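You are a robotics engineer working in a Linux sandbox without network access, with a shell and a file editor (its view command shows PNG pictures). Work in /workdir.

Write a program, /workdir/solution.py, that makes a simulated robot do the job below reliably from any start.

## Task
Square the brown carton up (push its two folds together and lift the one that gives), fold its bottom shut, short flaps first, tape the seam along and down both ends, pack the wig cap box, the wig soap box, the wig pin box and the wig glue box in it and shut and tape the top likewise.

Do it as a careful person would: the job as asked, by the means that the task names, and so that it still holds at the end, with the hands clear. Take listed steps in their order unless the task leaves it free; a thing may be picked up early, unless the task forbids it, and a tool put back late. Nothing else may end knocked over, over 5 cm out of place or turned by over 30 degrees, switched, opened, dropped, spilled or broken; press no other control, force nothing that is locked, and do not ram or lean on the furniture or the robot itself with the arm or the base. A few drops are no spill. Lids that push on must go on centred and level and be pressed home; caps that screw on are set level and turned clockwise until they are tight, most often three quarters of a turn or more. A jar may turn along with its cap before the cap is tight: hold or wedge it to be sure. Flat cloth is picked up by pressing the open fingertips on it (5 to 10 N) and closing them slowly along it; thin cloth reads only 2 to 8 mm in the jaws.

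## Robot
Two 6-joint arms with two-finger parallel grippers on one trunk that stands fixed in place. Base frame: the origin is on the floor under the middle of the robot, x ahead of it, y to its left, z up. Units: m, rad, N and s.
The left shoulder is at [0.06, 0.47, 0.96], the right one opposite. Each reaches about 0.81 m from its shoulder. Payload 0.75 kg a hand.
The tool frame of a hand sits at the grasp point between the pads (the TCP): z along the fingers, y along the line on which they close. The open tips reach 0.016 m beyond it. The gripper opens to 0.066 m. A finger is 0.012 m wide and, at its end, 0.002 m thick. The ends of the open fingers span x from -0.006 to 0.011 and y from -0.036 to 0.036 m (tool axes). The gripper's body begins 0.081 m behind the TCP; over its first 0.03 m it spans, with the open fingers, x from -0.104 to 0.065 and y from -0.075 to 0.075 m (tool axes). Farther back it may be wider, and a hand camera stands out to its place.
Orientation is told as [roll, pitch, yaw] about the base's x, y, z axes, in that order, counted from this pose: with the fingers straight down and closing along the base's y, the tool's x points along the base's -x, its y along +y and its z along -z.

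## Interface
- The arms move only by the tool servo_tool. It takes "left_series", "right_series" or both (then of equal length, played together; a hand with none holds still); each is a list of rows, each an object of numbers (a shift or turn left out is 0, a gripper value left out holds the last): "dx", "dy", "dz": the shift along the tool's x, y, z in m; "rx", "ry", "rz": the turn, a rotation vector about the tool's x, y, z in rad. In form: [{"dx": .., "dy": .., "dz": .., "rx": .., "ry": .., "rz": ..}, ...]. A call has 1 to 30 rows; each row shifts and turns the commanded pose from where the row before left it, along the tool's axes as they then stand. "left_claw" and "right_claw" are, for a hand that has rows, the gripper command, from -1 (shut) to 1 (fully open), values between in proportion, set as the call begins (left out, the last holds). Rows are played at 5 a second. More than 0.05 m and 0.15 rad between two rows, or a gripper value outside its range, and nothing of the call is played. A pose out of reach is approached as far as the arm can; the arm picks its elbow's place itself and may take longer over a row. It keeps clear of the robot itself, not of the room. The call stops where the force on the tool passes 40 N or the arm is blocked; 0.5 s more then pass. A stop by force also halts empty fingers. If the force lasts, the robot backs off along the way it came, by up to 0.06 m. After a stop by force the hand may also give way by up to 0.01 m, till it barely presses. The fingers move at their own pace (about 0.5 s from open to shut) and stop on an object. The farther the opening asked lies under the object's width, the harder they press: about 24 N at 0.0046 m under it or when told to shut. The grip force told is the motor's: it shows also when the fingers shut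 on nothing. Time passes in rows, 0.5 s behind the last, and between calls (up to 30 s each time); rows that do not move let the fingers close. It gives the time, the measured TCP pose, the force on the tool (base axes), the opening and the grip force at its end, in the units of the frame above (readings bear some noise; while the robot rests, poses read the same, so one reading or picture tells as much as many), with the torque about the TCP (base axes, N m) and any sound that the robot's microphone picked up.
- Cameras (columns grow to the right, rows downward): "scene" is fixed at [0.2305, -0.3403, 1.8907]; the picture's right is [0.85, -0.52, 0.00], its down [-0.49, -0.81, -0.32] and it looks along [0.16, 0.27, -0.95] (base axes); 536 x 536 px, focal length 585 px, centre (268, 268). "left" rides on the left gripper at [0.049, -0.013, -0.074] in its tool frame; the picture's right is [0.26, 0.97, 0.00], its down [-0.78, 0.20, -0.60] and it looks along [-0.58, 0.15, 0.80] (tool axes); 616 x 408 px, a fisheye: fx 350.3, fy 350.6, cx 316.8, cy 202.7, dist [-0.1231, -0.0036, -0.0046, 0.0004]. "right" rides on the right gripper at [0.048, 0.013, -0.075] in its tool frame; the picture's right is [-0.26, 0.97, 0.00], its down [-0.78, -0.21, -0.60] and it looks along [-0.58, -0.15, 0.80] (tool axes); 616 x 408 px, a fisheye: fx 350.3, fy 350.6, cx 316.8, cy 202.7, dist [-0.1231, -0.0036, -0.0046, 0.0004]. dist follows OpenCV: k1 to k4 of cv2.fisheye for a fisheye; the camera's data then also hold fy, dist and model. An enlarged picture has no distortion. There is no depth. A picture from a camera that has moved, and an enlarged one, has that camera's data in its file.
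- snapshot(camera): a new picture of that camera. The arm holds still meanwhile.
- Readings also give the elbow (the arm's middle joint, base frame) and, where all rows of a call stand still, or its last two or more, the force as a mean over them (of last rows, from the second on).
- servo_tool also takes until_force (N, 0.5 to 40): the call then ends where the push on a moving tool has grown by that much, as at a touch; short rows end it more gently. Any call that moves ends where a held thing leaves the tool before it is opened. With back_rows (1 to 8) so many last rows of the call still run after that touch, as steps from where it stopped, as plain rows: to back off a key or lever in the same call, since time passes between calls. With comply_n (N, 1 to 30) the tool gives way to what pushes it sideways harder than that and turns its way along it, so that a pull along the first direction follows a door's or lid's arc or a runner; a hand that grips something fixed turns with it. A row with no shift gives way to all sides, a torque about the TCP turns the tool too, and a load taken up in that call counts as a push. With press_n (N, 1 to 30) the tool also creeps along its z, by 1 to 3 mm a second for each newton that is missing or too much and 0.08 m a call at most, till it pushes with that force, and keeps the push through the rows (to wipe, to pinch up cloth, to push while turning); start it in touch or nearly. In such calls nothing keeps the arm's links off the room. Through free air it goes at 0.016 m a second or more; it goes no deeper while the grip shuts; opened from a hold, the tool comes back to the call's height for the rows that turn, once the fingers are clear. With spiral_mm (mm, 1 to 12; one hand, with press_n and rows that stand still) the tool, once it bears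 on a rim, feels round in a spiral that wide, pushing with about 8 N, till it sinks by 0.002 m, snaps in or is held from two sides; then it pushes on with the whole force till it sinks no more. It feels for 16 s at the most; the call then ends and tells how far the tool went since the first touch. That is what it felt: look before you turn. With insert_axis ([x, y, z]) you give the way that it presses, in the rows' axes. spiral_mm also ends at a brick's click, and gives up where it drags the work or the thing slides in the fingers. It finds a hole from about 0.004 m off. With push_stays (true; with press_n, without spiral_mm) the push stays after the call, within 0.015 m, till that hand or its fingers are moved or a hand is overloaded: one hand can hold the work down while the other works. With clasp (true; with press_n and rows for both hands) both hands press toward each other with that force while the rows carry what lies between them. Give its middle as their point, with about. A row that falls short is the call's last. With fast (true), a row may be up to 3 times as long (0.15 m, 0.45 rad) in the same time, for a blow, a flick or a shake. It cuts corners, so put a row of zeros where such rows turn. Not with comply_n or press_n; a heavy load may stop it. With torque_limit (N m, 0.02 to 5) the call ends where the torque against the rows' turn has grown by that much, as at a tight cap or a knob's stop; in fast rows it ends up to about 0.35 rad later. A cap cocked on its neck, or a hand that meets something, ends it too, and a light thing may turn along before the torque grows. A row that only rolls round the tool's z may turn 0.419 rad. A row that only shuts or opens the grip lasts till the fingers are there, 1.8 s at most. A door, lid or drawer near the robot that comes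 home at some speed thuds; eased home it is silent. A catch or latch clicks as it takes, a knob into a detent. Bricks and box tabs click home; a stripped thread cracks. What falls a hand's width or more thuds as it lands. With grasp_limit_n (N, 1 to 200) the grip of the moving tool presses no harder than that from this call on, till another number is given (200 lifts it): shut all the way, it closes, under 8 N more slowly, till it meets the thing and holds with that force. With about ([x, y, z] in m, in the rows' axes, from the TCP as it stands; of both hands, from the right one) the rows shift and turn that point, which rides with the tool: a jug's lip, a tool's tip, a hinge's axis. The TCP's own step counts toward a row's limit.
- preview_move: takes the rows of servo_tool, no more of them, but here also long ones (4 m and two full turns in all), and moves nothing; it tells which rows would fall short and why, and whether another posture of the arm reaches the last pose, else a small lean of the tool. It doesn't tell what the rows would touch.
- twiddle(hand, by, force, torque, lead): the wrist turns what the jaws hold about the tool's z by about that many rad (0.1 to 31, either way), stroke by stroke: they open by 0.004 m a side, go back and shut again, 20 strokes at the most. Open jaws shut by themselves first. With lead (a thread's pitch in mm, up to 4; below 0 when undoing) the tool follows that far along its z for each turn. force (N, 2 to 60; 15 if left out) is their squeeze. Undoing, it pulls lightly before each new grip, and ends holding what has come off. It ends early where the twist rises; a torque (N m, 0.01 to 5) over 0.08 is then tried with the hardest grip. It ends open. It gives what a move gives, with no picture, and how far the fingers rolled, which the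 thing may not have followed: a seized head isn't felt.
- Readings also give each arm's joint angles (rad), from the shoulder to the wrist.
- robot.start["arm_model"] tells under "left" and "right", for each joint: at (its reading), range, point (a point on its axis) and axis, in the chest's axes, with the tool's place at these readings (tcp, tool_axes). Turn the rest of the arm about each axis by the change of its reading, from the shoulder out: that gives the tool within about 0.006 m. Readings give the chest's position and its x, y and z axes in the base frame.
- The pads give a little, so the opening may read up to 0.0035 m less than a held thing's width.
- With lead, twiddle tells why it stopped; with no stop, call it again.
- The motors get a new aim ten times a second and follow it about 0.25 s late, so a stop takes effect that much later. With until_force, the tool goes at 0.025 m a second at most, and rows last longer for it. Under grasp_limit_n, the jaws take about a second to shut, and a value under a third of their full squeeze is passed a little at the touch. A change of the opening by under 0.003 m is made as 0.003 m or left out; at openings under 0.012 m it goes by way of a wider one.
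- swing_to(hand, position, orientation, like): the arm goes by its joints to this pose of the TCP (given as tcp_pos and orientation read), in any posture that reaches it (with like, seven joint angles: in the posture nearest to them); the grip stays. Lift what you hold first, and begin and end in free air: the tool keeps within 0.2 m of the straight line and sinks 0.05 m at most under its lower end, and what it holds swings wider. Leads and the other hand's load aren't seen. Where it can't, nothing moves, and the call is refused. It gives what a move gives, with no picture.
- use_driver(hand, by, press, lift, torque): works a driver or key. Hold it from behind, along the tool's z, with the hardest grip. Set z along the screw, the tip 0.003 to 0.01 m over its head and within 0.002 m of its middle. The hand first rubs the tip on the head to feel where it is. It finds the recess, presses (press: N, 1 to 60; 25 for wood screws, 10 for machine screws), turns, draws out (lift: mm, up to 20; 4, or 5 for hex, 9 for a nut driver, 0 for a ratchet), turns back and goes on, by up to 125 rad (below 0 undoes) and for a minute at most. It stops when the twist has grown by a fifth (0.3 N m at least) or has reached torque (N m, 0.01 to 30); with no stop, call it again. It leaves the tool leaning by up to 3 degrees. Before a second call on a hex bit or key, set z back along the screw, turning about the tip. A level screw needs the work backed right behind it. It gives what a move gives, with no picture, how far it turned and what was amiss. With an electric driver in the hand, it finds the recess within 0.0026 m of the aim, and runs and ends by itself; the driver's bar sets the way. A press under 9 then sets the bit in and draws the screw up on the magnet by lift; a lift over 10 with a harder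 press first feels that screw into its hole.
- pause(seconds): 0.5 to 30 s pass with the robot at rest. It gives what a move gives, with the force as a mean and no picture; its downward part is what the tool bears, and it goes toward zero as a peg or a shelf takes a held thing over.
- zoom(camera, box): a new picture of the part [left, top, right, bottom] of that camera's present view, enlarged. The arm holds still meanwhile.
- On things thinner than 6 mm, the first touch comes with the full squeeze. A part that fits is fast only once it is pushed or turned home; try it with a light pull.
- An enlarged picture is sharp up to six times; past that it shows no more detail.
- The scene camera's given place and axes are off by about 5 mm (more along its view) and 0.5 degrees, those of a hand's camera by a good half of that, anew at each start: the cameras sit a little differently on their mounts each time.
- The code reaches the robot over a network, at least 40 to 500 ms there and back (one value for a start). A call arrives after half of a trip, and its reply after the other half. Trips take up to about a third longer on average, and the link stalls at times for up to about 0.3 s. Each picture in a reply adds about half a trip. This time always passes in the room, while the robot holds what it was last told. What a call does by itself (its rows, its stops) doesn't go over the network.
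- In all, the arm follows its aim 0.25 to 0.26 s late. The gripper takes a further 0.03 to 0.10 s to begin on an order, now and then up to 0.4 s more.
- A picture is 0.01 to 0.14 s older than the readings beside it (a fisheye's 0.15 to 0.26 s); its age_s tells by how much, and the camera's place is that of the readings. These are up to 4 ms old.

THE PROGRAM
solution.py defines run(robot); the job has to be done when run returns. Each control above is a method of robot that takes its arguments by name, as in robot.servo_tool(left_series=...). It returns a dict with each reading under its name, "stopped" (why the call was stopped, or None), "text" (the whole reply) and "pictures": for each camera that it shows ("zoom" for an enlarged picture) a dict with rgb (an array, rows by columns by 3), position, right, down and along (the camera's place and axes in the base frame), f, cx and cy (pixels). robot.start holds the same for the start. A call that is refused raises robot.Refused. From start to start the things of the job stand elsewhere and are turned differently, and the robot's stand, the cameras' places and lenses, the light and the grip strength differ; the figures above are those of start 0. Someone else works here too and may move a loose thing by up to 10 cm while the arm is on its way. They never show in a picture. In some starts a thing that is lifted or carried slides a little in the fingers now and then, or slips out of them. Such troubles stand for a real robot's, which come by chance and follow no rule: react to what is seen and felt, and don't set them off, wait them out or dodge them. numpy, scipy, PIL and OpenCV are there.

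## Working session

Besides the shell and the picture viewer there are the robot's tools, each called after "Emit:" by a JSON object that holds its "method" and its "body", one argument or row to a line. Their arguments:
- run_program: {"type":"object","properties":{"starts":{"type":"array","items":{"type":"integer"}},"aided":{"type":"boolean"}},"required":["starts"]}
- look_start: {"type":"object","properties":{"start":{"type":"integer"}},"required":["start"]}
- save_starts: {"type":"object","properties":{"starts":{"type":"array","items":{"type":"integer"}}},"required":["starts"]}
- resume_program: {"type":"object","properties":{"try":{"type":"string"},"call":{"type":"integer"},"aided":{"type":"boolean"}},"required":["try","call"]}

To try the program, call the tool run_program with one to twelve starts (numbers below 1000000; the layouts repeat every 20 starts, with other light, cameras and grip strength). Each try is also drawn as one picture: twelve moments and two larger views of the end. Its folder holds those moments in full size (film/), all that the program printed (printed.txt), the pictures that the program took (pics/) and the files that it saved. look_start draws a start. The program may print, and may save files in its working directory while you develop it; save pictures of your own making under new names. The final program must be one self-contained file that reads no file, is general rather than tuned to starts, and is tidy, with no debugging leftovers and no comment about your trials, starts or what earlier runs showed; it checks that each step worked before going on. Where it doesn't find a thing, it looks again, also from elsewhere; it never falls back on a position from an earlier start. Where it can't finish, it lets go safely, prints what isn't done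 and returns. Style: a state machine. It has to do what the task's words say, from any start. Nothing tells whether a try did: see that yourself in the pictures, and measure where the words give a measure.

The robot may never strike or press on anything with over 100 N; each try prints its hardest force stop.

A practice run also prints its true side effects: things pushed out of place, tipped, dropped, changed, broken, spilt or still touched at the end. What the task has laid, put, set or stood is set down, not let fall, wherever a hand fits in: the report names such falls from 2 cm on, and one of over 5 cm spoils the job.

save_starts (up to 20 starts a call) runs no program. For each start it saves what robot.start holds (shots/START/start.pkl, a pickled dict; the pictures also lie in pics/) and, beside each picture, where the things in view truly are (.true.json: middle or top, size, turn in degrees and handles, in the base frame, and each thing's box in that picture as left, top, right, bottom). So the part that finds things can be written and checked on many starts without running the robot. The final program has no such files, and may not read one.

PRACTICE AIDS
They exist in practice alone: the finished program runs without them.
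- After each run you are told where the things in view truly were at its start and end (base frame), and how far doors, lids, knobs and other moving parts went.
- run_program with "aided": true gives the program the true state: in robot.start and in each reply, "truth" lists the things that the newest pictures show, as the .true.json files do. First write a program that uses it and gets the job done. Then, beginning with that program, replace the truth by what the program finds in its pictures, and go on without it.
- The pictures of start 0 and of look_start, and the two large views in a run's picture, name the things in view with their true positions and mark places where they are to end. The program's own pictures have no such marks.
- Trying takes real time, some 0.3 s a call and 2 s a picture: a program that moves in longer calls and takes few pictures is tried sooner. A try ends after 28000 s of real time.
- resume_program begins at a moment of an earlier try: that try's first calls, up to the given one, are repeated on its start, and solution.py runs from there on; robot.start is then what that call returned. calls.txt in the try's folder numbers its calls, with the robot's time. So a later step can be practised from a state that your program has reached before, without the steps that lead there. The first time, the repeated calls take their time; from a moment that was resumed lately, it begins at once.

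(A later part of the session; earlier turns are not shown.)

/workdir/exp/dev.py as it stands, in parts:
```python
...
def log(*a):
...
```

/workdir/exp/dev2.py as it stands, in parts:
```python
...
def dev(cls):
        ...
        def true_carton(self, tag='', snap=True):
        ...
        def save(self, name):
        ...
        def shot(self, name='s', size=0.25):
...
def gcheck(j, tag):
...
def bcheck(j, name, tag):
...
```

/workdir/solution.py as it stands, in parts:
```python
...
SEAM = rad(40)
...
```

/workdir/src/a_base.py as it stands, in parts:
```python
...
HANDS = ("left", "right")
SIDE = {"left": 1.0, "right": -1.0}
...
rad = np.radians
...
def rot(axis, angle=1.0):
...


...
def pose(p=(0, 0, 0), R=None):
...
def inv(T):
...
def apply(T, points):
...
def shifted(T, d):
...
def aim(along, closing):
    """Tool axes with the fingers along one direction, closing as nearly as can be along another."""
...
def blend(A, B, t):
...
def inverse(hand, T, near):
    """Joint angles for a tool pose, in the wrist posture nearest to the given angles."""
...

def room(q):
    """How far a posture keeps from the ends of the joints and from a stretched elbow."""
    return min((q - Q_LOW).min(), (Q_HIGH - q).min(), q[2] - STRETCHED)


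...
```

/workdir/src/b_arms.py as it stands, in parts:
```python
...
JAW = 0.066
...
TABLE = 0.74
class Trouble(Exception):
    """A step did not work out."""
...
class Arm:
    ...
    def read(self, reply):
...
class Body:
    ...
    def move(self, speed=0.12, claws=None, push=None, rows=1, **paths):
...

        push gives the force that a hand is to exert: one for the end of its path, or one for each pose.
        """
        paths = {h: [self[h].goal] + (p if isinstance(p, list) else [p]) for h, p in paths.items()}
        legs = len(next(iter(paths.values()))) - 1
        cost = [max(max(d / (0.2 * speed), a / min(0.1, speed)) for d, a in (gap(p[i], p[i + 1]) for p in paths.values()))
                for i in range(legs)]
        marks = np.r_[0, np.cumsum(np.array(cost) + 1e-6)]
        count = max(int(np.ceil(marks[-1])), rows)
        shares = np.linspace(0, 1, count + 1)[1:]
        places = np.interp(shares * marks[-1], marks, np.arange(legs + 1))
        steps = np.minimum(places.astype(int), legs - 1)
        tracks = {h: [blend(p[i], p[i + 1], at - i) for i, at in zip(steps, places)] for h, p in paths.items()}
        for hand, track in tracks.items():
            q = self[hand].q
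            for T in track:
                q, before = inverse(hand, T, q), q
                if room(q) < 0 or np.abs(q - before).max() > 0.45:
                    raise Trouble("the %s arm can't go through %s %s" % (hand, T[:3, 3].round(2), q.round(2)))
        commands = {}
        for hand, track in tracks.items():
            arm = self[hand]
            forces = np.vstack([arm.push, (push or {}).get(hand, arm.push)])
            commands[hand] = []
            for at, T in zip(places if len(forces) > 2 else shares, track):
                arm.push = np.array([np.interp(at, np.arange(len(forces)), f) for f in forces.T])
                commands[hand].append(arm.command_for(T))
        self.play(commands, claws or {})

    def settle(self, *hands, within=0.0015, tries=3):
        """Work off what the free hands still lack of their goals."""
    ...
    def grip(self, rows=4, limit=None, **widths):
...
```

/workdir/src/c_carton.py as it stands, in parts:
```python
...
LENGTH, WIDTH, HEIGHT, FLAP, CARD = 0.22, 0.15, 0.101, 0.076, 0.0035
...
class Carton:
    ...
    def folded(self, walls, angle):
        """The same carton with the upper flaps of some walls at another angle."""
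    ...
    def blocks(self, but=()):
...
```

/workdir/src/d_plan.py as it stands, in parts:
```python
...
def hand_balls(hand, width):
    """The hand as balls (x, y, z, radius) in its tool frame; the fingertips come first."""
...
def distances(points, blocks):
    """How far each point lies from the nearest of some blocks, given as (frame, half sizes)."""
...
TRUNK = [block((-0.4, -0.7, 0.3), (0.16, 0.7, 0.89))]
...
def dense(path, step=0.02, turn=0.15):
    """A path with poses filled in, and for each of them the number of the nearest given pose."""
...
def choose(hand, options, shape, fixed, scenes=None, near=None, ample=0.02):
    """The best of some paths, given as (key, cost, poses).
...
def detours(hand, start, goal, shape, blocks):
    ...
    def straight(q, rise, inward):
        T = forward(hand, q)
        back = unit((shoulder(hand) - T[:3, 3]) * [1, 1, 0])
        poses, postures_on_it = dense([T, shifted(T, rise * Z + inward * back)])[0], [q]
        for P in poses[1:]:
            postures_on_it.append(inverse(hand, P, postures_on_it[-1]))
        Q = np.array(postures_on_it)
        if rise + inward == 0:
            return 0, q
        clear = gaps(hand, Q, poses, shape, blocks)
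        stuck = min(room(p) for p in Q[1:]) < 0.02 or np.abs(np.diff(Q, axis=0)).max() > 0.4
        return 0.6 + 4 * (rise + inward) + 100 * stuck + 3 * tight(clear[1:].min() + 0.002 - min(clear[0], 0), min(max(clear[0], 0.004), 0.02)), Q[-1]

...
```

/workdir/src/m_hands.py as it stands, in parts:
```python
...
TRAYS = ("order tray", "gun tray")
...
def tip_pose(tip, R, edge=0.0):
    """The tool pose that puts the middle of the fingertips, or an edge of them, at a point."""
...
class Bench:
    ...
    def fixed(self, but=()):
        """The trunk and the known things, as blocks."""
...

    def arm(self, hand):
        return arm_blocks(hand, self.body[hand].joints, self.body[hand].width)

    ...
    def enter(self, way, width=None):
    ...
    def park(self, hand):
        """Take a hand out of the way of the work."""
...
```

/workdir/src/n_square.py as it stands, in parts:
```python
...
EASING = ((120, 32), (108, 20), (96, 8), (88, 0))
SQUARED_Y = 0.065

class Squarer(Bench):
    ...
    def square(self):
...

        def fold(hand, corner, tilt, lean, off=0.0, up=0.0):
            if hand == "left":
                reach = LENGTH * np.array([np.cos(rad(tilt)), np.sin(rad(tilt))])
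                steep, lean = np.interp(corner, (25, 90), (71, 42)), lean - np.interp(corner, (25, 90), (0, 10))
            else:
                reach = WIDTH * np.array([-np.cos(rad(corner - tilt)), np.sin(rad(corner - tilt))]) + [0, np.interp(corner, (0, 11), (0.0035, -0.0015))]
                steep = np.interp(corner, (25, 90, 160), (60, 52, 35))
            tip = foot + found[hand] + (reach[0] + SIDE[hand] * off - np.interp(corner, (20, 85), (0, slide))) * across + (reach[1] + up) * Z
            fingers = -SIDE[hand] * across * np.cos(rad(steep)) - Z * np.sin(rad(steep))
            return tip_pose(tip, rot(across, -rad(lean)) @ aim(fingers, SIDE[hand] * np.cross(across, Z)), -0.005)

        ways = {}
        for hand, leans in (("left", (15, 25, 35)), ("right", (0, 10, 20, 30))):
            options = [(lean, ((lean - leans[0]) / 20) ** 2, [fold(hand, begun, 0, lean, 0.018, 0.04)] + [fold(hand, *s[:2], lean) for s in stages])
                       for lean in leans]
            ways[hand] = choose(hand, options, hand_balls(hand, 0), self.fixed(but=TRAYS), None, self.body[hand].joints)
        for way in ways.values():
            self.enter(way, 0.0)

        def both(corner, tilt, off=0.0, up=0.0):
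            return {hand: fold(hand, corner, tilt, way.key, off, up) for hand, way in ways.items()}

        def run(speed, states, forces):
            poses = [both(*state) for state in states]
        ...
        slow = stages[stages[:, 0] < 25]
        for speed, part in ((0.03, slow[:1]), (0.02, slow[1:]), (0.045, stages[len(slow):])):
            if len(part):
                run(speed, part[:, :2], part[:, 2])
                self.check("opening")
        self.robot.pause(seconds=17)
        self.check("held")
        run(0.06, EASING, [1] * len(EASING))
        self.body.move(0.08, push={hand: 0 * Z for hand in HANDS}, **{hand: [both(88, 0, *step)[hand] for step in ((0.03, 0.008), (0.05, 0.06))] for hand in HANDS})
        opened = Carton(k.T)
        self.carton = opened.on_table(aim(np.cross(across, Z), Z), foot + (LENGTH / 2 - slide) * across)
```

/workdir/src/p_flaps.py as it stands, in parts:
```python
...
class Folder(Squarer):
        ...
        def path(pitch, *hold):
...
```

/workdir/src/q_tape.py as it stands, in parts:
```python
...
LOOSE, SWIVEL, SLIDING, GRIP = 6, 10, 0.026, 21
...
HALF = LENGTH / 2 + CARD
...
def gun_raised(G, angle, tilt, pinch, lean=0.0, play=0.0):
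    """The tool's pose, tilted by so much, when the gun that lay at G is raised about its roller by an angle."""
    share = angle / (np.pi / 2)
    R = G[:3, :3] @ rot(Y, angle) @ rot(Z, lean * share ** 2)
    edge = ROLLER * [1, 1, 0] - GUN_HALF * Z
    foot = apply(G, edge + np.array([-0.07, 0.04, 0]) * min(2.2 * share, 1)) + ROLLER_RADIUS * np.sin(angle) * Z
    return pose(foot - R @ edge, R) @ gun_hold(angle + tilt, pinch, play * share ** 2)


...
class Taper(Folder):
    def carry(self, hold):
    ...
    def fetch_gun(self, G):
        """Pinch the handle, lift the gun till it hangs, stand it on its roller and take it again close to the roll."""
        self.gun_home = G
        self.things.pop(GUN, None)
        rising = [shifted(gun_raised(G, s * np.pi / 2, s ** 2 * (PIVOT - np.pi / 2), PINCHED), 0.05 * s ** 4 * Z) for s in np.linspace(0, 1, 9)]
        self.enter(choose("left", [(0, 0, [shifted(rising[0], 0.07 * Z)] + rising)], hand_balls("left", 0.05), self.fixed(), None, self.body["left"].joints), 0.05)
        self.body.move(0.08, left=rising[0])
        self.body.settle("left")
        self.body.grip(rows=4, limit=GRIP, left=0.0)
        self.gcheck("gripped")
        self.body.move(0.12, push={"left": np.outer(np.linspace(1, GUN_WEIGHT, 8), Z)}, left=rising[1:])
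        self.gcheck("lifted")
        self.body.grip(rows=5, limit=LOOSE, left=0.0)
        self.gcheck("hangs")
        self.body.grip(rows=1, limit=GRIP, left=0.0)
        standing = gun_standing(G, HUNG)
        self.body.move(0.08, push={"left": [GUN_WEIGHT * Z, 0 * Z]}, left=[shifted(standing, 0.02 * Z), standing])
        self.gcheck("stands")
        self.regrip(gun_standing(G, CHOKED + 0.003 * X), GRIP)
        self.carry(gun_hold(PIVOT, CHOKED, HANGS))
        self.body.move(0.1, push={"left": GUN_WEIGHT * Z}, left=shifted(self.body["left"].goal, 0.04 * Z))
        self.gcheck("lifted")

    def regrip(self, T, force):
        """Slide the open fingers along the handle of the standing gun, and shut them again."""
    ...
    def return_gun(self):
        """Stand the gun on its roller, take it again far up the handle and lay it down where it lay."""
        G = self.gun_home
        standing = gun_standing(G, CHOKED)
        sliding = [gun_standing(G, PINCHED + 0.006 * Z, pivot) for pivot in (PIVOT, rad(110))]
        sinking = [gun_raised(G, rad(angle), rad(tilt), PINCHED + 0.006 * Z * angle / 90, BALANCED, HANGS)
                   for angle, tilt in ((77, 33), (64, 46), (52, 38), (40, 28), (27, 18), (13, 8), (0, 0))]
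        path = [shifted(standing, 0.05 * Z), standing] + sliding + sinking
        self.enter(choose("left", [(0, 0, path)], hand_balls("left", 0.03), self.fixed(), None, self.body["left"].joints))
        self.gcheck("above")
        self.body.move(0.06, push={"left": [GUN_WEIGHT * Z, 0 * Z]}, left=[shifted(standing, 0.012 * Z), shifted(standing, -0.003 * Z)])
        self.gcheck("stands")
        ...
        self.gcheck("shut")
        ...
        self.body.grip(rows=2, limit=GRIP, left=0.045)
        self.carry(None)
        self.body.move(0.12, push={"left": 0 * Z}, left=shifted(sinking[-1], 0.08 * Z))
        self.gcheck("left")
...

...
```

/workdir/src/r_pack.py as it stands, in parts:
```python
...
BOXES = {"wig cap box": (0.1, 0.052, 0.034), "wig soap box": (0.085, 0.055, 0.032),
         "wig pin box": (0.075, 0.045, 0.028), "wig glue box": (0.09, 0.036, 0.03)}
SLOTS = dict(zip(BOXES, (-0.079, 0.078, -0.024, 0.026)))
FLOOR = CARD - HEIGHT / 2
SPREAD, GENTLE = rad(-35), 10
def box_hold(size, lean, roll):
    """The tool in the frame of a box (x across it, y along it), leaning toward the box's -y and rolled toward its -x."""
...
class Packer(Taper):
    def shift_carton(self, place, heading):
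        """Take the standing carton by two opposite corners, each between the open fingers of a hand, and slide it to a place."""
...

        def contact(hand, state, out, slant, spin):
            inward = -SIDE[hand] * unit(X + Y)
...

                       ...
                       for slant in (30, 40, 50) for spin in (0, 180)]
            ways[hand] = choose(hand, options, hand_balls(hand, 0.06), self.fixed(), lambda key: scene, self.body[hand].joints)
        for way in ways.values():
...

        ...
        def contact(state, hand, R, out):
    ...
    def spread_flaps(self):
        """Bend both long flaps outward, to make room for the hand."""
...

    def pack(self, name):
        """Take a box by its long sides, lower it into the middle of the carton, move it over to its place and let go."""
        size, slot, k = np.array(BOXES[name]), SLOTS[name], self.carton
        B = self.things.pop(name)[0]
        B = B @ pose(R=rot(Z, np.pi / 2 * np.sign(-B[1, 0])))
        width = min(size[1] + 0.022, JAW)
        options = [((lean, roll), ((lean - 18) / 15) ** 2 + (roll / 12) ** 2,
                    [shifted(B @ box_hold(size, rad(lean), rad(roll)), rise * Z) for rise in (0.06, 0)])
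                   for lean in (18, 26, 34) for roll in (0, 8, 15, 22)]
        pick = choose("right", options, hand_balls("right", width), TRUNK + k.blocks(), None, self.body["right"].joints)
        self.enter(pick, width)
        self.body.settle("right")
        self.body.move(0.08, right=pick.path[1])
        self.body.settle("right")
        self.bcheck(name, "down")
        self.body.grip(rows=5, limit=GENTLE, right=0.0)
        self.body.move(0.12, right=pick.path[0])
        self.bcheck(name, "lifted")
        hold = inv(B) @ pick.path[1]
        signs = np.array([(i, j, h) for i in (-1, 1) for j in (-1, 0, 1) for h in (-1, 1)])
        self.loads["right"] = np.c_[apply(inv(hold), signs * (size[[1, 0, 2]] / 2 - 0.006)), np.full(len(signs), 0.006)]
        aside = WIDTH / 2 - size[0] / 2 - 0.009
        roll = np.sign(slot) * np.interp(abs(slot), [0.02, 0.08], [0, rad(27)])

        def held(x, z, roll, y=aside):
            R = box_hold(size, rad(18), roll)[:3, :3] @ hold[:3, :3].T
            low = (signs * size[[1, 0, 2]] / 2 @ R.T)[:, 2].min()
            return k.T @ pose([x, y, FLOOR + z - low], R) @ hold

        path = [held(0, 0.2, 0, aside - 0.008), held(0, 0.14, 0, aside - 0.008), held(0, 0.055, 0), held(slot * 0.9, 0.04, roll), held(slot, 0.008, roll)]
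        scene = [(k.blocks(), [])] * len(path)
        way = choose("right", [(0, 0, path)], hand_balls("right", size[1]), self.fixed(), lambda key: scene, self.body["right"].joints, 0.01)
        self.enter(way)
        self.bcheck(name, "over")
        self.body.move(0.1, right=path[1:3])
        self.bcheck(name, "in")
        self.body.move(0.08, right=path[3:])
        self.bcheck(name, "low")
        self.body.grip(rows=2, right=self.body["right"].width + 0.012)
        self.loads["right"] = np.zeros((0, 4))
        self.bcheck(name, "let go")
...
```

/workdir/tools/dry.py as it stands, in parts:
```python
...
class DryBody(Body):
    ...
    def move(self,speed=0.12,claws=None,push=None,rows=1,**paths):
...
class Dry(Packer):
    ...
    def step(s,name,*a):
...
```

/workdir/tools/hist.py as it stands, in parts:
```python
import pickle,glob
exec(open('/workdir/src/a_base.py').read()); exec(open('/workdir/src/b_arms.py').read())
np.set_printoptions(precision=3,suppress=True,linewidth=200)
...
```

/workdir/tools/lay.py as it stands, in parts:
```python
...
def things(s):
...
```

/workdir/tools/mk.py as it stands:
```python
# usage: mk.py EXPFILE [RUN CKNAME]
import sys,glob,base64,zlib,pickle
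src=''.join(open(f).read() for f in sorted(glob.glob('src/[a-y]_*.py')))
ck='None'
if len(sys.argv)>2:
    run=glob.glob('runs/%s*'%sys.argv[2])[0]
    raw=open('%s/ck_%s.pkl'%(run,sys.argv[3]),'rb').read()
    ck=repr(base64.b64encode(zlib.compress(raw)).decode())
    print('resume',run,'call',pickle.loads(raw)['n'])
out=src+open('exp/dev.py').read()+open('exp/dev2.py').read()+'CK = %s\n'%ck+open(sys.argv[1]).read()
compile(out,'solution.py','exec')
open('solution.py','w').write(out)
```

```bash
cd /workdir && python3 - <<'E'
p='/workdir/src/q_tape.py'; s=open(p).read()
s=s.replace("foot = apply(G, edge + np.array([-0.07, 0.04, 0]) * min(2.2 * share, 1))","drawn = np.array([-np.clip(G[0, 3] - 0.33, 0.07, 0.16), 0.04, 0])\n    foot = apply(G, edge + drawn * min(1.6 * share + 0.6 * min(share, 0.45), 1))")
s=s.replace("""        self.gcheck("stands")
        self.regrip(sliding, GRIP)""","""        self.gcheck("stands")
        self.carry(None)
        self.regrip(sliding, GRIP)""")
s=s.replace("""        self.carry(None)
        self.body.move(0.12, push={"left": 0 * Z}""","""        self.body.move(0.12, push={"left": 0 * Z}""")
open(p,'w').write(s)

p='/workdir/src/n_square.py'; s=open(p).read()
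s=s.replace("def fold(hand, corner, tilt, lean, off=0.0, up=0.0):\n","def fold(hand, corner, tilt, key, off=0.0, up=0.0):\n            lean, flip, more = key\n")
s=s.replace("np.interp(corner, (25, 90), (71, 42)), lean","np.interp(corner, (25, 90), (71 + more / 2, 42 + more)), lean")
s=s.replace("steep = np.interp(corner, (25, 90, 160), (60, 52, 35))","steep = np.interp(corner, (25, 90, 160), (60 + more, 52, 35))")
s=s.replace("aim(fingers, SIDE[hand] * np.cross(across, Z)), -0.005)","aim(fingers, flip * SIDE[hand] * np.cross(across, Z)), -0.005 * flip)")
old=s[s.index("            options = [(lean, ((lean - leans[0])"):s.index("            ways[hand] = choose(hand, options, hand_balls(hand, 0), self.fixed(but=TRAYS)")]
s=s.replace(old,'''            keys = [(lean, flip, more) for lean in leans for flip in (1, -1) for more in (0, 8)]
            options = [(key, ((key[0] - leans[0]) / 20) ** 2 + 0.5 * (key[1] < 0) + key[2] / 10,
                        [fold(hand, begun, 0, key, 0.016, up) for up in (0.04, 0)] + [fold(hand, *s[:2], key) for s in stages]) for key in keys]
''')
open(p,'w').write(s)

p='/workdir/src/r_pack.py'; s=open(p).read()
old=s[s.index("        def contact(hand, state, out, slant, spin):"):s.index("            ways[hand] = choose(hand, options, hand_balls(hand, 0.06)")]
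s=s.replace(old,'''        def contact(hand, state, out, slant, bearing, spin):
            side = np.clip(bearing - np.arctan2(state.T[1, 0], state.T[0, 0]), rad(25), rad(68))
            inward = -SIDE[hand] * np.array([np.cos(side), np.sin(side), 0])
            between = SIDE[hand] * np.array([HALF - 0.028 * np.sin(side), WIDTH / 2 + CARD - 0.028 * np.cos(side), 0]) + height * Z
            fingers = inward * np.cos(slant) - Z * np.sin(slant)
            R = aim(fingers, np.cross(Z, fingers)) @ rot(Z, spin)
            return state.T @ tip_pose(between - out * inward, R, 0.005 * np.sign(inward @ R[:, 0]))

        ways = {}
        for hand in HANDS:
            keys = [(slant, bearing, spin) for slant in (30, 40, 50) for bearing in (60, 80) for spin in (0, 180)]
            options = [(key, ((key[0] - 40) / 20) ** 2, [contact(hand, *stop, *rad(key)) for stop in stops]) for key in keys]
''')
s=s.replace("for lean in (18, 26, 34) for roll in (0, 8, 15, 22)]","for lean in (18, 26, 34) for roll in (-22, -15, -8, 0, 8, 15, 22)]")
open(p,'w').write(s)
E
cat > tools/dryall.sh <<'E'
cd /workdir; (python3 tools/dry.py 0 1 2 3 4 5 6 7 8 9 > /tmp/d1.txt 2>&1 & python3 tools/dry.py 10 11 12 13 14 15 16 17 18 19 > /tmp/d2.txt 2>&1; wait); cat /tmp/d1.txt /tmp/d2.txt | grep -v total | sed 's/ cpu [0-9.]*//; s/  */ /g' | cut -c1-150
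E
bash tools/dryall.sh
```

```text
layout 0 [0.5 0.165]
 square 55s l:red tape gun 3 
 shift_carton 18s l:trunk 3 
 spread_flaps 0s FAIL the right arm can't go through [ 0.24 -0.17 0.99] [ 0.91 -0.41 2.6 -1.27 -0.25 1.12]
layout 1 [0.35 0.165]
 square 53s l:red tape gun -19 
 turn_up 21s r:trunk 8 
 shift_carton 19s l:trunk 3 
 spread_flaps 20s arms 11 
 pack cap 24s r:wig soap box 6 
 pack soa 26s r:elbow 7 
 pack pin 13s R 108; r:wig glue box 11; r:elbow 7 FAIL the right hand can't get at its work
layout 2 [0.5 0.065]
 square 57s l:red tape gun -8 
 turn_over 34s l:red tape gun 10 
 shift_carton 18s tl 19 
 spread_flaps 0s FAIL the right arm can't go through [ 0.24 -0.17 0.99] [ 0.91 -0.41 2.6 -1.27 -0.25 1.12]
layout 3 [0.5 0.265]
 square 55s r:wig cap box 7 
 turn_up 2s R 160 FAIL the right hand can't get at its work
layout 4 [0.45 0.215]
 shift_carton 19s l:trunk 3 
 spread_flaps 20s arms 11 
 pack soa 26s r:elbow 7 
 pack pin 13s R 112; r:wig glue box 10; r:elbow 7 FAIL the right hand can't get at its work
layout 5 [0.45 0.165]
 square 55s l:red tape gun 0 
 shift_carton 19s l:trunk 3 
 spread_flaps 20s arms 11 
 pack soa 26s r:elbow 7 
 pack pin 13s R 108; r:wig glue box 11; r:elbow 7 FAIL the right hand can't get at its work
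layout 6 [0.35 0.265]
 turn_up 22s R 13; r:trunk 8; r:elbow 12 
 shift_carton 18s l:trunk 3 
 spread_flaps 20s r:trunk 10 
 pack cap 11s R 171; r:wig soap box -3 FAIL the right hand can't get at its work
layout 7 [0.45 0.165]
 square 55s l:red tape gun 0 
 shift_carton 19s l:trunk 3 
 spread_flaps 20s arms 11 
 pack cap 24s r:wig soap box 11 
 pack soa 26s r:elbow 7 
 pack pin 13s R 108; r:wig glue box 11; r:elbow 7 FAIL the right hand can't get at its work
layout 8 [0.45 0.215]
 shift_carton 19s l:trunk 3 
 spread_flaps 20s arms 11 
 pack soa 26s r:elbow 7 
 pack pin 13s R 108; r:wig glue box 11; r:elbow 7 FAIL the right hand can't get at its work
layout 9 [0.4 0.165]
 square 54s l:red tape gun -3 
 shift_carton 19s l:trunk 3 
 spread_flaps 20s arms 11 
 pack cap 25s r:wig soap box 11 
 pack soa 26s r:elbow 7 
 pack pin 13s R 108; r:wig glue box 10; r:elbow 7 FAIL the right hand can't get at its work
layout 10 [0.35 0.165]
 square 54s l:red tape gun 7 
 turn_up 22s r:trunk 8 
 shift_carton 19s l:trunk 3 
 spread_flaps 20s r:trunk 9; arms 11 
 pack cap 24s r:wig soap box 11 
 pack soa 26s r:elbow 7 
 pack pin 13s R 108; r:wig glue box 11; r:elbow 7 FAIL the right hand can't get at its work
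layout 11 [0.5 0.215]
 shift_carton 19s l:trunk 3 
 spread_flaps 0s FAIL the right arm can't go through [ 0.24 -0.17 0.99] [ 0.91 -0.41 2.6 -1.27 -0.25 1.12]
layout 12 [0.4 0.165]
 square 55s l:red tape gun -6 
 shift_carton 19s l:trunk 3 
 spread_flaps 20s arms 11 
 pack cap 25s r:wig soap box 10 
 pack soa 26s r:elbow 7 
 pack pin 13s R 108; r:wig glue box 11; r:elbow 7 FAIL the right hand can't get at its work
layout 13 [0.35 0.165]
 square 53s l:red tape gun -19 
 turn_up 21s r:trunk 8 
 shift_carton 19s l:trunk 3 
 spread_flaps 20s arms 11 
 pack cap 25s r:wig soap box 10 
 pack soa 26s r:elbow 5 
 pack pin 13s R 108; r:wig glue box 10; r:elbow 5 FAIL the right hand can't get at its work
layout 14 [0.5 0.115]
 square 56s r:wig cap box 12 
 shift_carton 18s l:trunk 3 
 spread_flaps 0s FAIL the right arm can't go through [ 0.24 -0.17 0.99] [ 0.91 -0.41 2.6 -1.27 -0.25 1.12]
layout 15 [0.5 0.115]
 square 55s l:red tape gun -20 
 shift_carton 18s l:trunk 3 
 spread_flaps 0s FAIL the right arm can't go through [ 0.24 -0.17 0.99] [ 0.91 -0.41 2.6 -1.27 -0.25 1.12]
layout 16 [0.4 0.215]
 shift_carton 19s l:trunk 3 
 spread_flaps 20s r:trunk 9; arms 11 
 pack soa 26s r:elbow 7 
 pack pin 13s R 112; r:wig glue box 10; r:elbow 7 FAIL the right hand can't get at its work
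layout 17 [0.35 0.165]
 square 55s l:red tape gun -19 
 turn_up 21s r:trunk 8 
 turn_over 33s l:red tape gun 12 
 shift_carton 19s l:trunk 3 
 spread_flaps 20s arms 11 
 pack cap 24s r:wig soap box 6 
 pack soa 26s r:wig pin box 12; r:elbow 5 
 pack pin 13s R 108; r:wig glue box 11; r:elbow 5 FAIL the right hand can't get at its work
layout 18 [0.5 0.115]
 square 54s l:red tape gun -10 
 shift_carton 18s l:trunk 3 
 spread_flaps 0s FAIL the right arm can't go through [ 0.24 -0.17 0.99] [ 0.91 -0.41 2.6 -1.27 -0.25 1.12]
layout 19 [0.35 0.165]
 turn_up 22s r:trunk 8 
 shift_carton 19s l:trunk 3 
 spread_flaps 20s arms 11 
 pack cap 25s r:wig soap box 10 
 pack soa 26s r:elbow 7 
 pack pin 13s R 108; r:wig glue box 11; r:elbow 7 FAIL the right hand can't get at its work
```

```bash
cd /workdir && python3 - <<'E'
p='/workdir/src/b_arms.py'; s=open(p).read()
old=s[s.index("        count = max(int(np.ceil(marks[-1])), rows)"):s.index("        commands = {}\n        for hand, track in tracks.items():\n            arm = self[hand]\n            forces")]
new='''        for slower in (1, 2, 4):
            shares = np.linspace(0, 1, slower * max(int(np.ceil(marks[-1])), rows) + 1)[1:]
            places = np.interp(shares * marks[-1], marks, np.arange(legs + 1))
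            steps = np.minimum(places.astype(int), legs - 1)
            tracks = {h: [blend(p[i], p[i + 1], at - i) for i, at in zip(steps, places)] for h, p in paths.items()}
            joints = np.array([follow(hand, self[hand].q, track) for hand, track in tracks.items()])
            jump = np.abs(np.diff(joints, axis=1)).max()
            if jump < 0.3:
                break
        if jump > 0.45 or min(room(q) for q in joints[:, 1:].reshape(-1, 6)) < 0:
            raise Trouble("an arm can't go through its path")
'''
s=s.replace(old,new)
open(p,'w').write(s)
p='/workdir/src/a_base.py'; s=open(p).read()
s=s.replace('''def room(q):''','''def follow(hand, q, path):
    """The postures that an arm goes through along a path, beginning with the given one."""
    joints = [q]
    for T in path:
        joints.append(inverse(hand, T, joints[-1]))
    return np.array(joints)


def room(q):''')
open(p,'w').write(s)
p='/workdir/src/d_plan.py'; s=open(p).read()
s=s.replace('''        poses, postures_on_it = dense([T, shifted(T, rise * Z + inward * back)])[0], [q]
        for P in poses[1:]:
            postures_on_it.append(inverse(hand, P, postures_on_it[-1]))
        Q = np.array(postures_on_it)
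        if rise + inward == 0:
            return 0, q
''','''        if rise + inward == 0:
            return 0, q
        poses = dense([T, shifted(T, rise * Z + inward * back)])[0]
        Q = follow(hand, q, poses[1:])
''')
open(p,'w').write(s)

p='/workdir/src/n_square.py'; s=open(p).read()
s=s.replace("[fold(hand, begun, 0, key, 0.016, up) for up in (0.04, 0)] + [fold(hand, *s[:2], key) for s in stages]) for key in keys]",
"[fold(hand, begun, 0, key, 0.016, up) for up in (0.04, 0)] + [fold(hand, *s[:2], key) for s in list(stages) + list(EASING)]\n                        + [fold(hand, 88, 0, key, *step) for step in LEAVING]) for key in keys]")
s=s.replace("for step in ((0.03, 0.008), (0.05, 0.06))]","for step in LEAVING]")
s=s.replace("SQUARED_Y =","LEAVING = ((0.02, 0.01), (0.03, 0.06))\nSQUARED_Y =")
open(p,'w').write(s)

p='/workdir/src/r_pack.py'; s=open(p).read()
s=s.replace("SLOTS = dict(zip(BOXES, (-0.079, 0.078, -0.024, 0.026)))","SLOTS = dict(zip(BOXES, ((0.0, 0.0), (0.067, 0.0), (-0.065, 0.0), (0.0, 0.034))))")
old=s[s.index("    def pack(self, name):"):]
new='''    def pack(self, name):
        """Take a box by its long sides, lower it into the middle of the carton, move it over to its place and let go."""
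        size, (slot, level), k = np.array(BOXES[name])[[1, 0, 2]], SLOTS[name], self.carton
        B = self.things.pop(name)[0]
        B = B @ pose(R=rot(Z, np.pi / 2 * np.sign(-B[1, 0])))
        width = min(size[0] + 0.022, JAW)
        options = [((lean, roll), ((lean - 18) / 15) ** 2 + (roll / 12) ** 2,
                    [shifted(B @ box_hold(size, rad(lean), rad(roll)), rise * Z) for rise in (0.06, 0)])
                   for lean in (18, 26, 34) for roll in (-22, -15, -8, 0, 8, 15, 22)]
        pick = choose("right", options, hand_balls("right", width), TRUNK + k.blocks(), None, self.body["right"].joints)
        self.enter(pick, width)
        self.body.move(0.08, right=pick.path[1])
        self.body.settle("right")
        self.bcheck(name, "down")
        self.body.grip(rows=5, limit=GENTLE, right=0.0)
        self.body.move(0.12, right=pick.path[0])
        self.bcheck(name, "lifted")
        hold = box_hold(size, rad(pick.key[0]), 0)
        corners = np.array([(i, j, h) for i in (-1, 1) for j in (-1, 0, 1) for h in (-1, 1)]) * size / 2
        self.loads["right"] = np.c_[apply(inv(hold), corners - 0.006 * np.sign(corners)), np.full(len(corners), 0.006)]
        aside = min(WIDTH / 2 - size[1] / 2 - 0.011, 0.018)
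        roll = np.sign(slot) * rad(22)

        def held(x, y, z, lean, roll=0.0):
            R = box_hold(size, rad(lean), roll)[:3, :3] @ hold[:3, :3].T
            return k.T @ pose([x, y, FLOOR + z - (corners @ R[2]).min()], R) @ hold

        def lowering(lean, more):
            inside = [held(0, aside, 0.07, lean + more / 4), held(slot * 0.9, aside, 0.045, lean, roll)] if slot else [held(0, aside, level + 0.035, lean + more / 6)]
            return [held(0, 0, 0.185, lean + more), held(0, aside / 2, 0.12, lean + more * 0.7)] + inside + [held(slot, aside, level + 0.007, lean, roll)]

        options = [((lean, more), ((lean - pick.key[0]) / 12) ** 2 + (more / 15) ** 2, lowering(lean, more)) for lean in (10, 14, 18, 22, 26) for more in (0, 8, 16)]
        scene = [(k.blocks(), [])] * len(options[0][2])
        way = choose("right", options, hand_balls("right", size[0]), self.fixed(), lambda key: scene, self.body["right"].joints, 0.012)
        self.enter(way)
        self.bcheck(name, "over")
        self.body.move(0.1, right=way.path[1:-1])
        self.bcheck(name, "in")
        self.body.move(0.06, right=way.path[-1])
        self.bcheck(name, "low")
        self.body.grip(rows=2, right=self.body["right"].width + 0.012)
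        self.loads["right"] = np.zeros((0, 4))
        self.bcheck(name, "let go")
        self.body.move(0.15, right=way.path[-2::-1])
        self.bcheck(name, "out")
'''
s=s.replace(old,new)
open(p,'w').write(s)

p='/workdir/src/m_hands.py'; s=open(p).read()
s=s.replace('''    def arm(self, hand):''','''    def free_place(self, place, heading):
        """The place nearest to a wanted one, to its left or right, where the standing carton keeps off the trays."""
        rim = np.array([(x * (LENGTH / 2 + CARD), y * (WIDTH / 2 + CARD), 0) for x in np.linspace(-1, 1, 21) for y in np.linspace(-1, 1, 15)])
        trays = [self.things[name] for name in TRAYS if name in self.things]
        for aside in sorted(np.arange(-0.1, 0.16, 0.004), key=abs):
            if distances(rim @ rot(Z, heading).T + [place[0], place[1] + aside, TABLE + 0.005], trays).min() > 0.012:
                return np.array([place[0], place[1] + aside])
        raise Trouble("there is no room for the carton between the trays")

    def arm(self, hand):''')
open(p,'w').write(s)
E
cat > tools/seq.py <<'E'
def sequence(j):
    c=j.L['c']; edge=j.things['order tray'][0][1,3]+0.075
    tape=j.free_place([0.39,0.105],SEAM)
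    pk=j.free_place([0.385,-0.02],0)
    if V: print(tape,pk)
    d=np.array([np.clip(c[0],0.39,0.43)-c[0], max(0,edge+0.03-(c[1]-0.26)),0])
    if np.abs(d).max()>0.012: j.step('drag_flat',d)
    j.step('square')
    j.step('turn_up',tape)
    def shut():
        j.step('fold_short'); j.step('fold_long')
        G=j.things['red tape gun'][0]
        j.step('fetch_gun',G); j.step('lay_tape'); j.carton=j.carton.folded(('front','back'),np.pi/2); j.step('return_gun')
    shut()
    j.step('turn_over',tape+[0.01,0])
    j.step('shift_carton',pk,rad(0))
    j.step('spread_flaps'); j.park('left')
    for name in BOXES: j.step('pack',name)
    j.step('shift_carton',tape,SEAM)
    shut()
E
bash tools/dryall.sh
```

```text
layout 0 [0.5 0.165]
 square 56s l:red tape gun 7 
 shift_carton 21s l:trunk 3 
 spread_flaps 20s arms -7 
 pack pin 25s r:wig glue box 10 
 shift_carton 22s r:trunk 9 
layout 1 [0.35 0.165]
 square 55s L 19; l:red tape gun -7 
 turn_up 26s r:trunk 8 
 shift_carton 21s l:trunk 3 
 spread_flaps 20s arms -7 
 pack cap 21s r:wig soap box 6 
 pack pin 24s r:wig glue box 11 
 shift_carton 22s r:trunk 9 
layout 2 [0.5 0.065]
 square 56s L 12; l:red tape gun -8 
 turn_over 34s l:red tape gun 8 
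 shift_carton 18s tl 21 
 spread_flaps 20s arms -7 
 pack pin 25s r:wig glue box 11 
 shift_carton 21s r:trunk 9 
layout 3 [0.5 0.265]
 square 55s r:wig cap box 7 
 turn_up 2s L 158 FAIL the left hand can't get at its work
layout 4 [0.45 0.215]
 shift_carton 20s l:trunk 3 
 spread_flaps 29s r:trunk 9; arms 11 
 pack pin 25s r:wig glue box 8 
 shift_carton 16s r:trunk 9 
layout 5 [0.45 0.165]
 square 56s l:red tape gun 6 
 shift_carton 21s l:trunk 3 
 spread_flaps 20s arms -7 
 pack pin 24s r:wig glue box 11 
 shift_carton 22s r:trunk 9 
layout 6 [0.35 0.265]
 turn_up 25s R 14; r:trunk 8; r:elbow 8 
 shift_carton 20s tl 9; l:trunk 3 
 spread_flaps 20s r:trunk 12 
 pack cap 22s r:wig soap box -3 
 pack soa 23s r:wig pin box 10 
 pack pin 22s R 12; r:wig glue box 8 
 shift_carton 15s r:trunk 10 
layout 7 [0.45 0.165]
 square 56s l:red tape gun 6 
 shift_carton 21s l:trunk 3 
 spread_flaps 20s arms -7 
 pack cap 22s r:wig soap box 11 
 pack pin 24s r:wig glue box 11 
 shift_carton 22s r:trunk 9 
layout 8 [0.45 0.215]
 shift_carton 21s l:trunk 3 
 spread_flaps 20s arms -7 
 pack pin 26s r:wig glue box 9 
 shift_carton 21s r:trunk 9 
layout 9 [0.4 0.165]
 shift_carton 21s l:trunk 3 
 spread_flaps 20s arms -7 
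 pack cap 20s r:wig soap box 10 
 pack pin 25s r:wig glue box 9 
 shift_carton 22s r:trunk 9 
layout 10 [0.35 0.165]
 turn_up 26s r:trunk 8 
 shift_carton 21s l:trunk 3 
 spread_flaps 20s arms -7 
 pack cap 21s r:wig soap box 2 
 pack pin 22s r:wig glue box 8 
 shift_carton 22s r:trunk 9 
layout 11 [0.5 0.215]
 shift_carton 21s l:trunk 3 
 spread_flaps 20s arms -7 
 pack pin 25s r:wig glue box 10 
 shift_carton 15s r:trunk 8 
layout 12 [0.4 0.165]
 square 56s l:red tape gun 5 
 shift_carton 21s l:trunk 3 
 spread_flaps 20s arms -7 
 pack cap 20s r:wig soap box 9 
 pack pin 24s r:wig glue box 11 
 shift_carton 15s r:trunk 8 
layout 13 [0.35 0.165]
 square 55s L 19; l:red tape gun -7 
 turn_up 26s r:trunk 8 
 shift_carton 21s l:trunk 3 
 spread_flaps 20s arms -7 
 pack cap 21s r:wig soap box 10 
 pack pin 24s r:wig glue box 10 
 shift_carton 22s r:trunk 9 
layout 14 [0.5 0.115]
 square 56s r:wig cap box 12 
 shift_carton 21s l:trunk 3 
 spread_flaps 20s arms -7 
 pack pin 25s r:wig glue box 11 
 shift_carton 22s r:trunk 9 
layout 15 [0.5 0.115]
 square 56s l:red tape gun 8 
 shift_carton 21s l:trunk 3 
 spread_flaps 20s arms -7 
 pack pin 24s r:wig glue box 11 
 shift_carton 22s r:trunk 9 
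layout 16 [0.4 0.215]
 shift_carton 21s l:trunk 3 
 spread_flaps 29s r:trunk 10; arms 11 
 pack pin 25s r:wig glue box 8 
 shift_carton 16s r:trunk 9 
layout 17 [0.35 0.165]
 square 56s L 19; l:red tape gun -7 
 turn_up 26s r:trunk 8 
 turn_over 33s l:red tape gun 12 
 shift_carton 21s l:trunk 3 
 spread_flaps 20s arms -7 
 pack cap 22s r:wig soap box 6 
 pack soa 23s r:wig pin box 12 
 pack pin 24s r:wig glue box 11 
 shift_carton 22s r:trunk 9 
layout 18 [0.5 0.115]
 shift_carton 21s l:trunk 3 
 spread_flaps 20s arms -7 
 shift_carton 22s r:trunk 9 
layout 19 [0.35 0.165]
 turn_up 25s r:trunk 8 
 shift_carton 21s l:trunk 3 
 spread_flaps 20s arms -7 
 pack cap 22s r:wig soap box 10 
 pack pin 24s r:wig glue box 11 
 shift_carton 22s r:trunk 9 
```

```bash
cd /workdir && sed -i 's/pk=j.free_place(\[0.385,-0.02\],0)/pk=j.free_place([0.39,0.0],0)/' tools/seq.py && V=1 python3 tools/dry.py 9 2>&1 | sed -n '/return_gun/,/fold_short/p' | cut -c1-170 | head -60; cat > exp/v1.py <<'E'
def run(robot):
    j = dev(Packer)(robot); b = j.body; r = j.robot
    log(list(j.things))
    k = j.true_carton('start')
    j.shift_carton(j.free_place([0.39, 0.0], 0), 0)
    j.true_carton('shifted')
    j.spread_flaps()
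    j.true_carton('spread'); j.park('left'); j.shot(); j.save('spread')
    for name in BOXES:
        j.pack(name); j.true_carton('')
    j.park('right'); j.shot(); j.save('packed')
E
python3 tools/mk.py exp/v1.py 078 upright
```

```text
  return_gun     21s cpu 0.2  
      left (8, -90) cost 5.7 gap 9 graze 34 [-0.49  0.72  2.6   0.62 -1.71 -1.47] [-0.59  0.8   2.57  0.37 -1.65  0.08]
      travel left 2.0 2
      right (35, -24, 180) cost 2.8 gap 33 graze 17 [0.64 0.84 1.23 1.15 0.95 1.35] [0.63 0.95 1.17 1.18 0.94 1.29]
      travel right 2.0 2
  turn_over      33s cpu 0.8  
      left (40, 80, 0) cost 1.3 gap 19 graze 18 [-0.16  0.61  1.79  2.09 -1.08 -0.87] [-0.42  0.92  1.15  2.2  -1.23 -1.19]
      travel left 8.5 2
      right (30, 80, 0) cost 1.2 gap 19 graze 21 [ 0.78  0.58  2.04 -0.94 -0.66  0.49] [ 0.89  0.42  2.46 -0.36 -0.8   0.1 ]
      travel right 3.4 2
  shift_carton   21s cpu 1.3 l:trunk 3 
      right (15, -15, 270) cost 0.8 gap 46 graze inf [ 0.94  0.39  1.36 -0.07  1.03 -0.57] [ 0.8   0.17  1.71 -0.02  0.89 -0.73]
      travel right 2.5 2
      left (25, 0, 270) cost 1.2 gap 23 graze inf [-0.8   0.42  1.33 -0.34  1.09 -2.26] [-0.64  0.23  1.65 -0.41  1.03 -2.04]
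      travel left 3.1 3
  spread_flaps   24s cpu 0.8 r:trunk 12; arms 11 
      travel left 0.5 2
      right (18, -8) cost 1.0 gap 17 graze inf [ 0.71  0.17  2.21  0.51  0.67 -1.1 ] [ 0.71  0.34  2.24  0.68  0.51 -1.31]
      travel right 1.3 3
      right (14, 8) cost 1.3 gap 10 graze inf [ 0.88  0.59  1.05  0.26  1.21 -0.75] [ 0.93  0.9   1.06  0.17  0.99 -0.73]
      travel right 2.0 2
  pack cap       22s cpu 0.4 r:wig soap box 11 
      right (18, 0) cost 0.4 gap 20 graze inf [ 0.6   0.28  2.04  0.4   0.66 -1.19] [ 0.6   0.43  2.06  0.52  0.5  -1.33]
      travel right 1.0 3
      right (14, 8) cost 1.9 gap 8 graze inf [ 0.88  0.59  1.06  0.26  1.2  -0.75] [ 0.95  0.9   1.09 -0.23  0.73 -0.53]
      travel right 1.9 3
  pack soa       25s cpu 0.4  
      right (18, 0) cost 0.2 gap 26 graze inf [ 0.47  0.46  1.74  0.38  0.8  -1.27] [ 0.47  0.59  1.77  0.44  0.67 -1.36]
      travel right 1.0 3
      right (14, 8) cost 2.5 gap 10 graze inf [ 0.88  0.59  1.07  0.26  1.19 -0.76] [ 0.91  0.97  0.97  0.47  1.27 -0.77]
      travel right 1.0 3
  pack pin       24s cpu 0.2 r:wig glue box 10 
      right (18, 0) cost 0.2 gap 34 graze inf [ 0.39  0.64  1.42  0.34  0.98 -1.32] [ 0.39  0.75  1.44  0.38  0.86 -1.38]
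      travel right 1.0 3
      right (22, 0) cost 0.4 gap 16 graze inf [ 0.88  0.59  1.06  0.26  1.2  -0.75] [ 0.9   0.79  1.19  0.31  0.87 -0.84]
      travel right 1.0 3
  pack glu       22s cpu 0.2  
      left (40, 80, 0) cost 1.3 gap 22 graze 13 [-0.42  0.92  1.15 -0.95  1.23  1.95] [-0.16  0.59  1.84 -1.06  1.07  2.3 ]
      travel left 2.1 2
      right (30, 80, 0) cost 0.9 gap 24 graze 21 [ 0.89  0.42  2.46 -0.36 -0.8   0.1 ] [ 0.8   0.57  2.07 -0.9  -0.67  0.46]
      travel right 2.2 2
  shift_carton   16s cpu 0.6  
      right (35, 10, -1) cost 4.9 gap 14 graze -0 [ 1.27  0.27  1.72 -0.43  0.6  -0.57] [ 1.06  0.94  0.89  0.17  1.26 -1.18]
      travel right 2.7 2
      left (20, -10, 1) cost 4.5 gap 14 graze 0 [-0.4   0.68  0.95 -0.39  1.56  0.61] [-0.64  0.61  1.53 -0.04  0.84  0.34]
      travel left 4.1 3
  fold_short     30s cpu 1.2  
  return_gun     20s cpu 0.2  
  total 583 s, cpu 10
resume runs/078_start9 call 174
```

Emit:
{"method": "resume_program", "body": {
  "try": "078_start9",
  "call": 174,
  "aided": true
}}

```text
start 9: the program ran to its end; ended at 434 s after 81 calls; force stops 0; side effects: none; picture: runs/080_start9/film.png
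truly, at the start (base frame, m): brown carton middle [0.4, 0.165, 0.742], turned -90.0 degrees; wig cap box middle [0.278, -0.202, 0.761], turned -97.0 degrees; brown carton inside top [0.355, 0.165, 0.818], turned -90.0 degrees; wig soap box middle [0.364, -0.209, 0.76], turned -95.0 degrees; wig pin box middle [0.446, -0.216, 0.758], turned -94.0 degrees; wig glue box middle [0.517, -0.222, 0.759], turned -92.0 degrees; brown carton left bottom flap middle [0.315, 0.2, 0.748], turned to 0.0 degrees (shut 90.0, open 0.0); brown carton front bottom flap middle [0.311, 0.165, 0.742], turned to 0.0 degrees (shut 90.0, open 0.0); brown carton left wall middle [0.4, 0.2, 0.748], turned to 2.0 degrees (shut 90.0, open 0.0); brown carton back bottom flap middle [0.311, 0.015, 0.751], turned to 0.0 degrees (shut 90.0, open 0.0); order tray middle [0.398, -0.212, 0.745], turned -95.0 degrees; brown carton back wall middle [0.4, 0.015, 0.751], turned to 178.0 degrees (shut 90.0, open 0.0); brown carton left top flap middle [0.485, 0.2, 0.748], turned to 0.0 degrees (shut 90.0, open 0.0); brown carton front top flap middle [0.489, 0.165, 0.742], turned to 0.0 degrees (shut 90.0, open 0.0); brown carton back top flap middle [0.489, 0.015, 0.751], turned to 0.0 degrees (shut 90.0, open 0.0); red tape gun middle [0.401, 0.418, 0.773], turned -4.0 degrees
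truly, at the end (base frame, m): brown carton middle [0.383, 0.075, 0.792], turned -4.0 degrees; wig cap box middle [0.39, 0.011, 0.761], turned -92.0 degrees; wig soap box middle [0.453, 0.012, 0.763], turned -95.0 degrees; wig pin box middle [0.31, 0.021, 0.761], turned -92.0 degrees; wig glue box middle [0.377, 0.019, 0.793], turned -92.0 degrees; red tape gun middle [0.386, 0.425, 0.773], turned 0.0 degrees; packing tray middle [0.405, 0.411, 0.745], turned -95.0 degrees
truly, parts that move: brown carton left bottom flap turns from 90 (shut) to 0 (open) degrees: 0 at the start, 0 to 90.2 on the way, 90 at the end; brown carton front bottom flap turns from 90 (shut) to 0 (open) degrees: 0 at the start, 0 to 90.3 on the way, 90.3 at the end; brown carton left wall turns from 90 (shut) to 0 (open) degrees: 2 at the start, 2 to 87.5 on the way, 87.5 at the end; brown carton back bottom flap turns from 90 (shut) to 0 (open) degrees: 0 at the start, 0 to 90.3 on the way, 90.3 at the end; brown carton back wall turns from 90 (shut) to 0 (open) degrees: 178 at the start, 92.5 to 178 on the way, 92.5 at the end; brown carton left top flap turns from 90 (shut) to 0 (open) degrees: 0 at the start, 0 to 0 on the way, -0 at the end; brown carton front top flap turns from 90 (shut) to 0 (open) degrees: 0 at the start, -71.3 to 1.1 on the way, -34.4 at the end; brown carton back top flap turns from 90 (shut) to 0 (open) degrees: 0 at the start, -76.3 to 0.4 on the way, -37.3 at the end
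```

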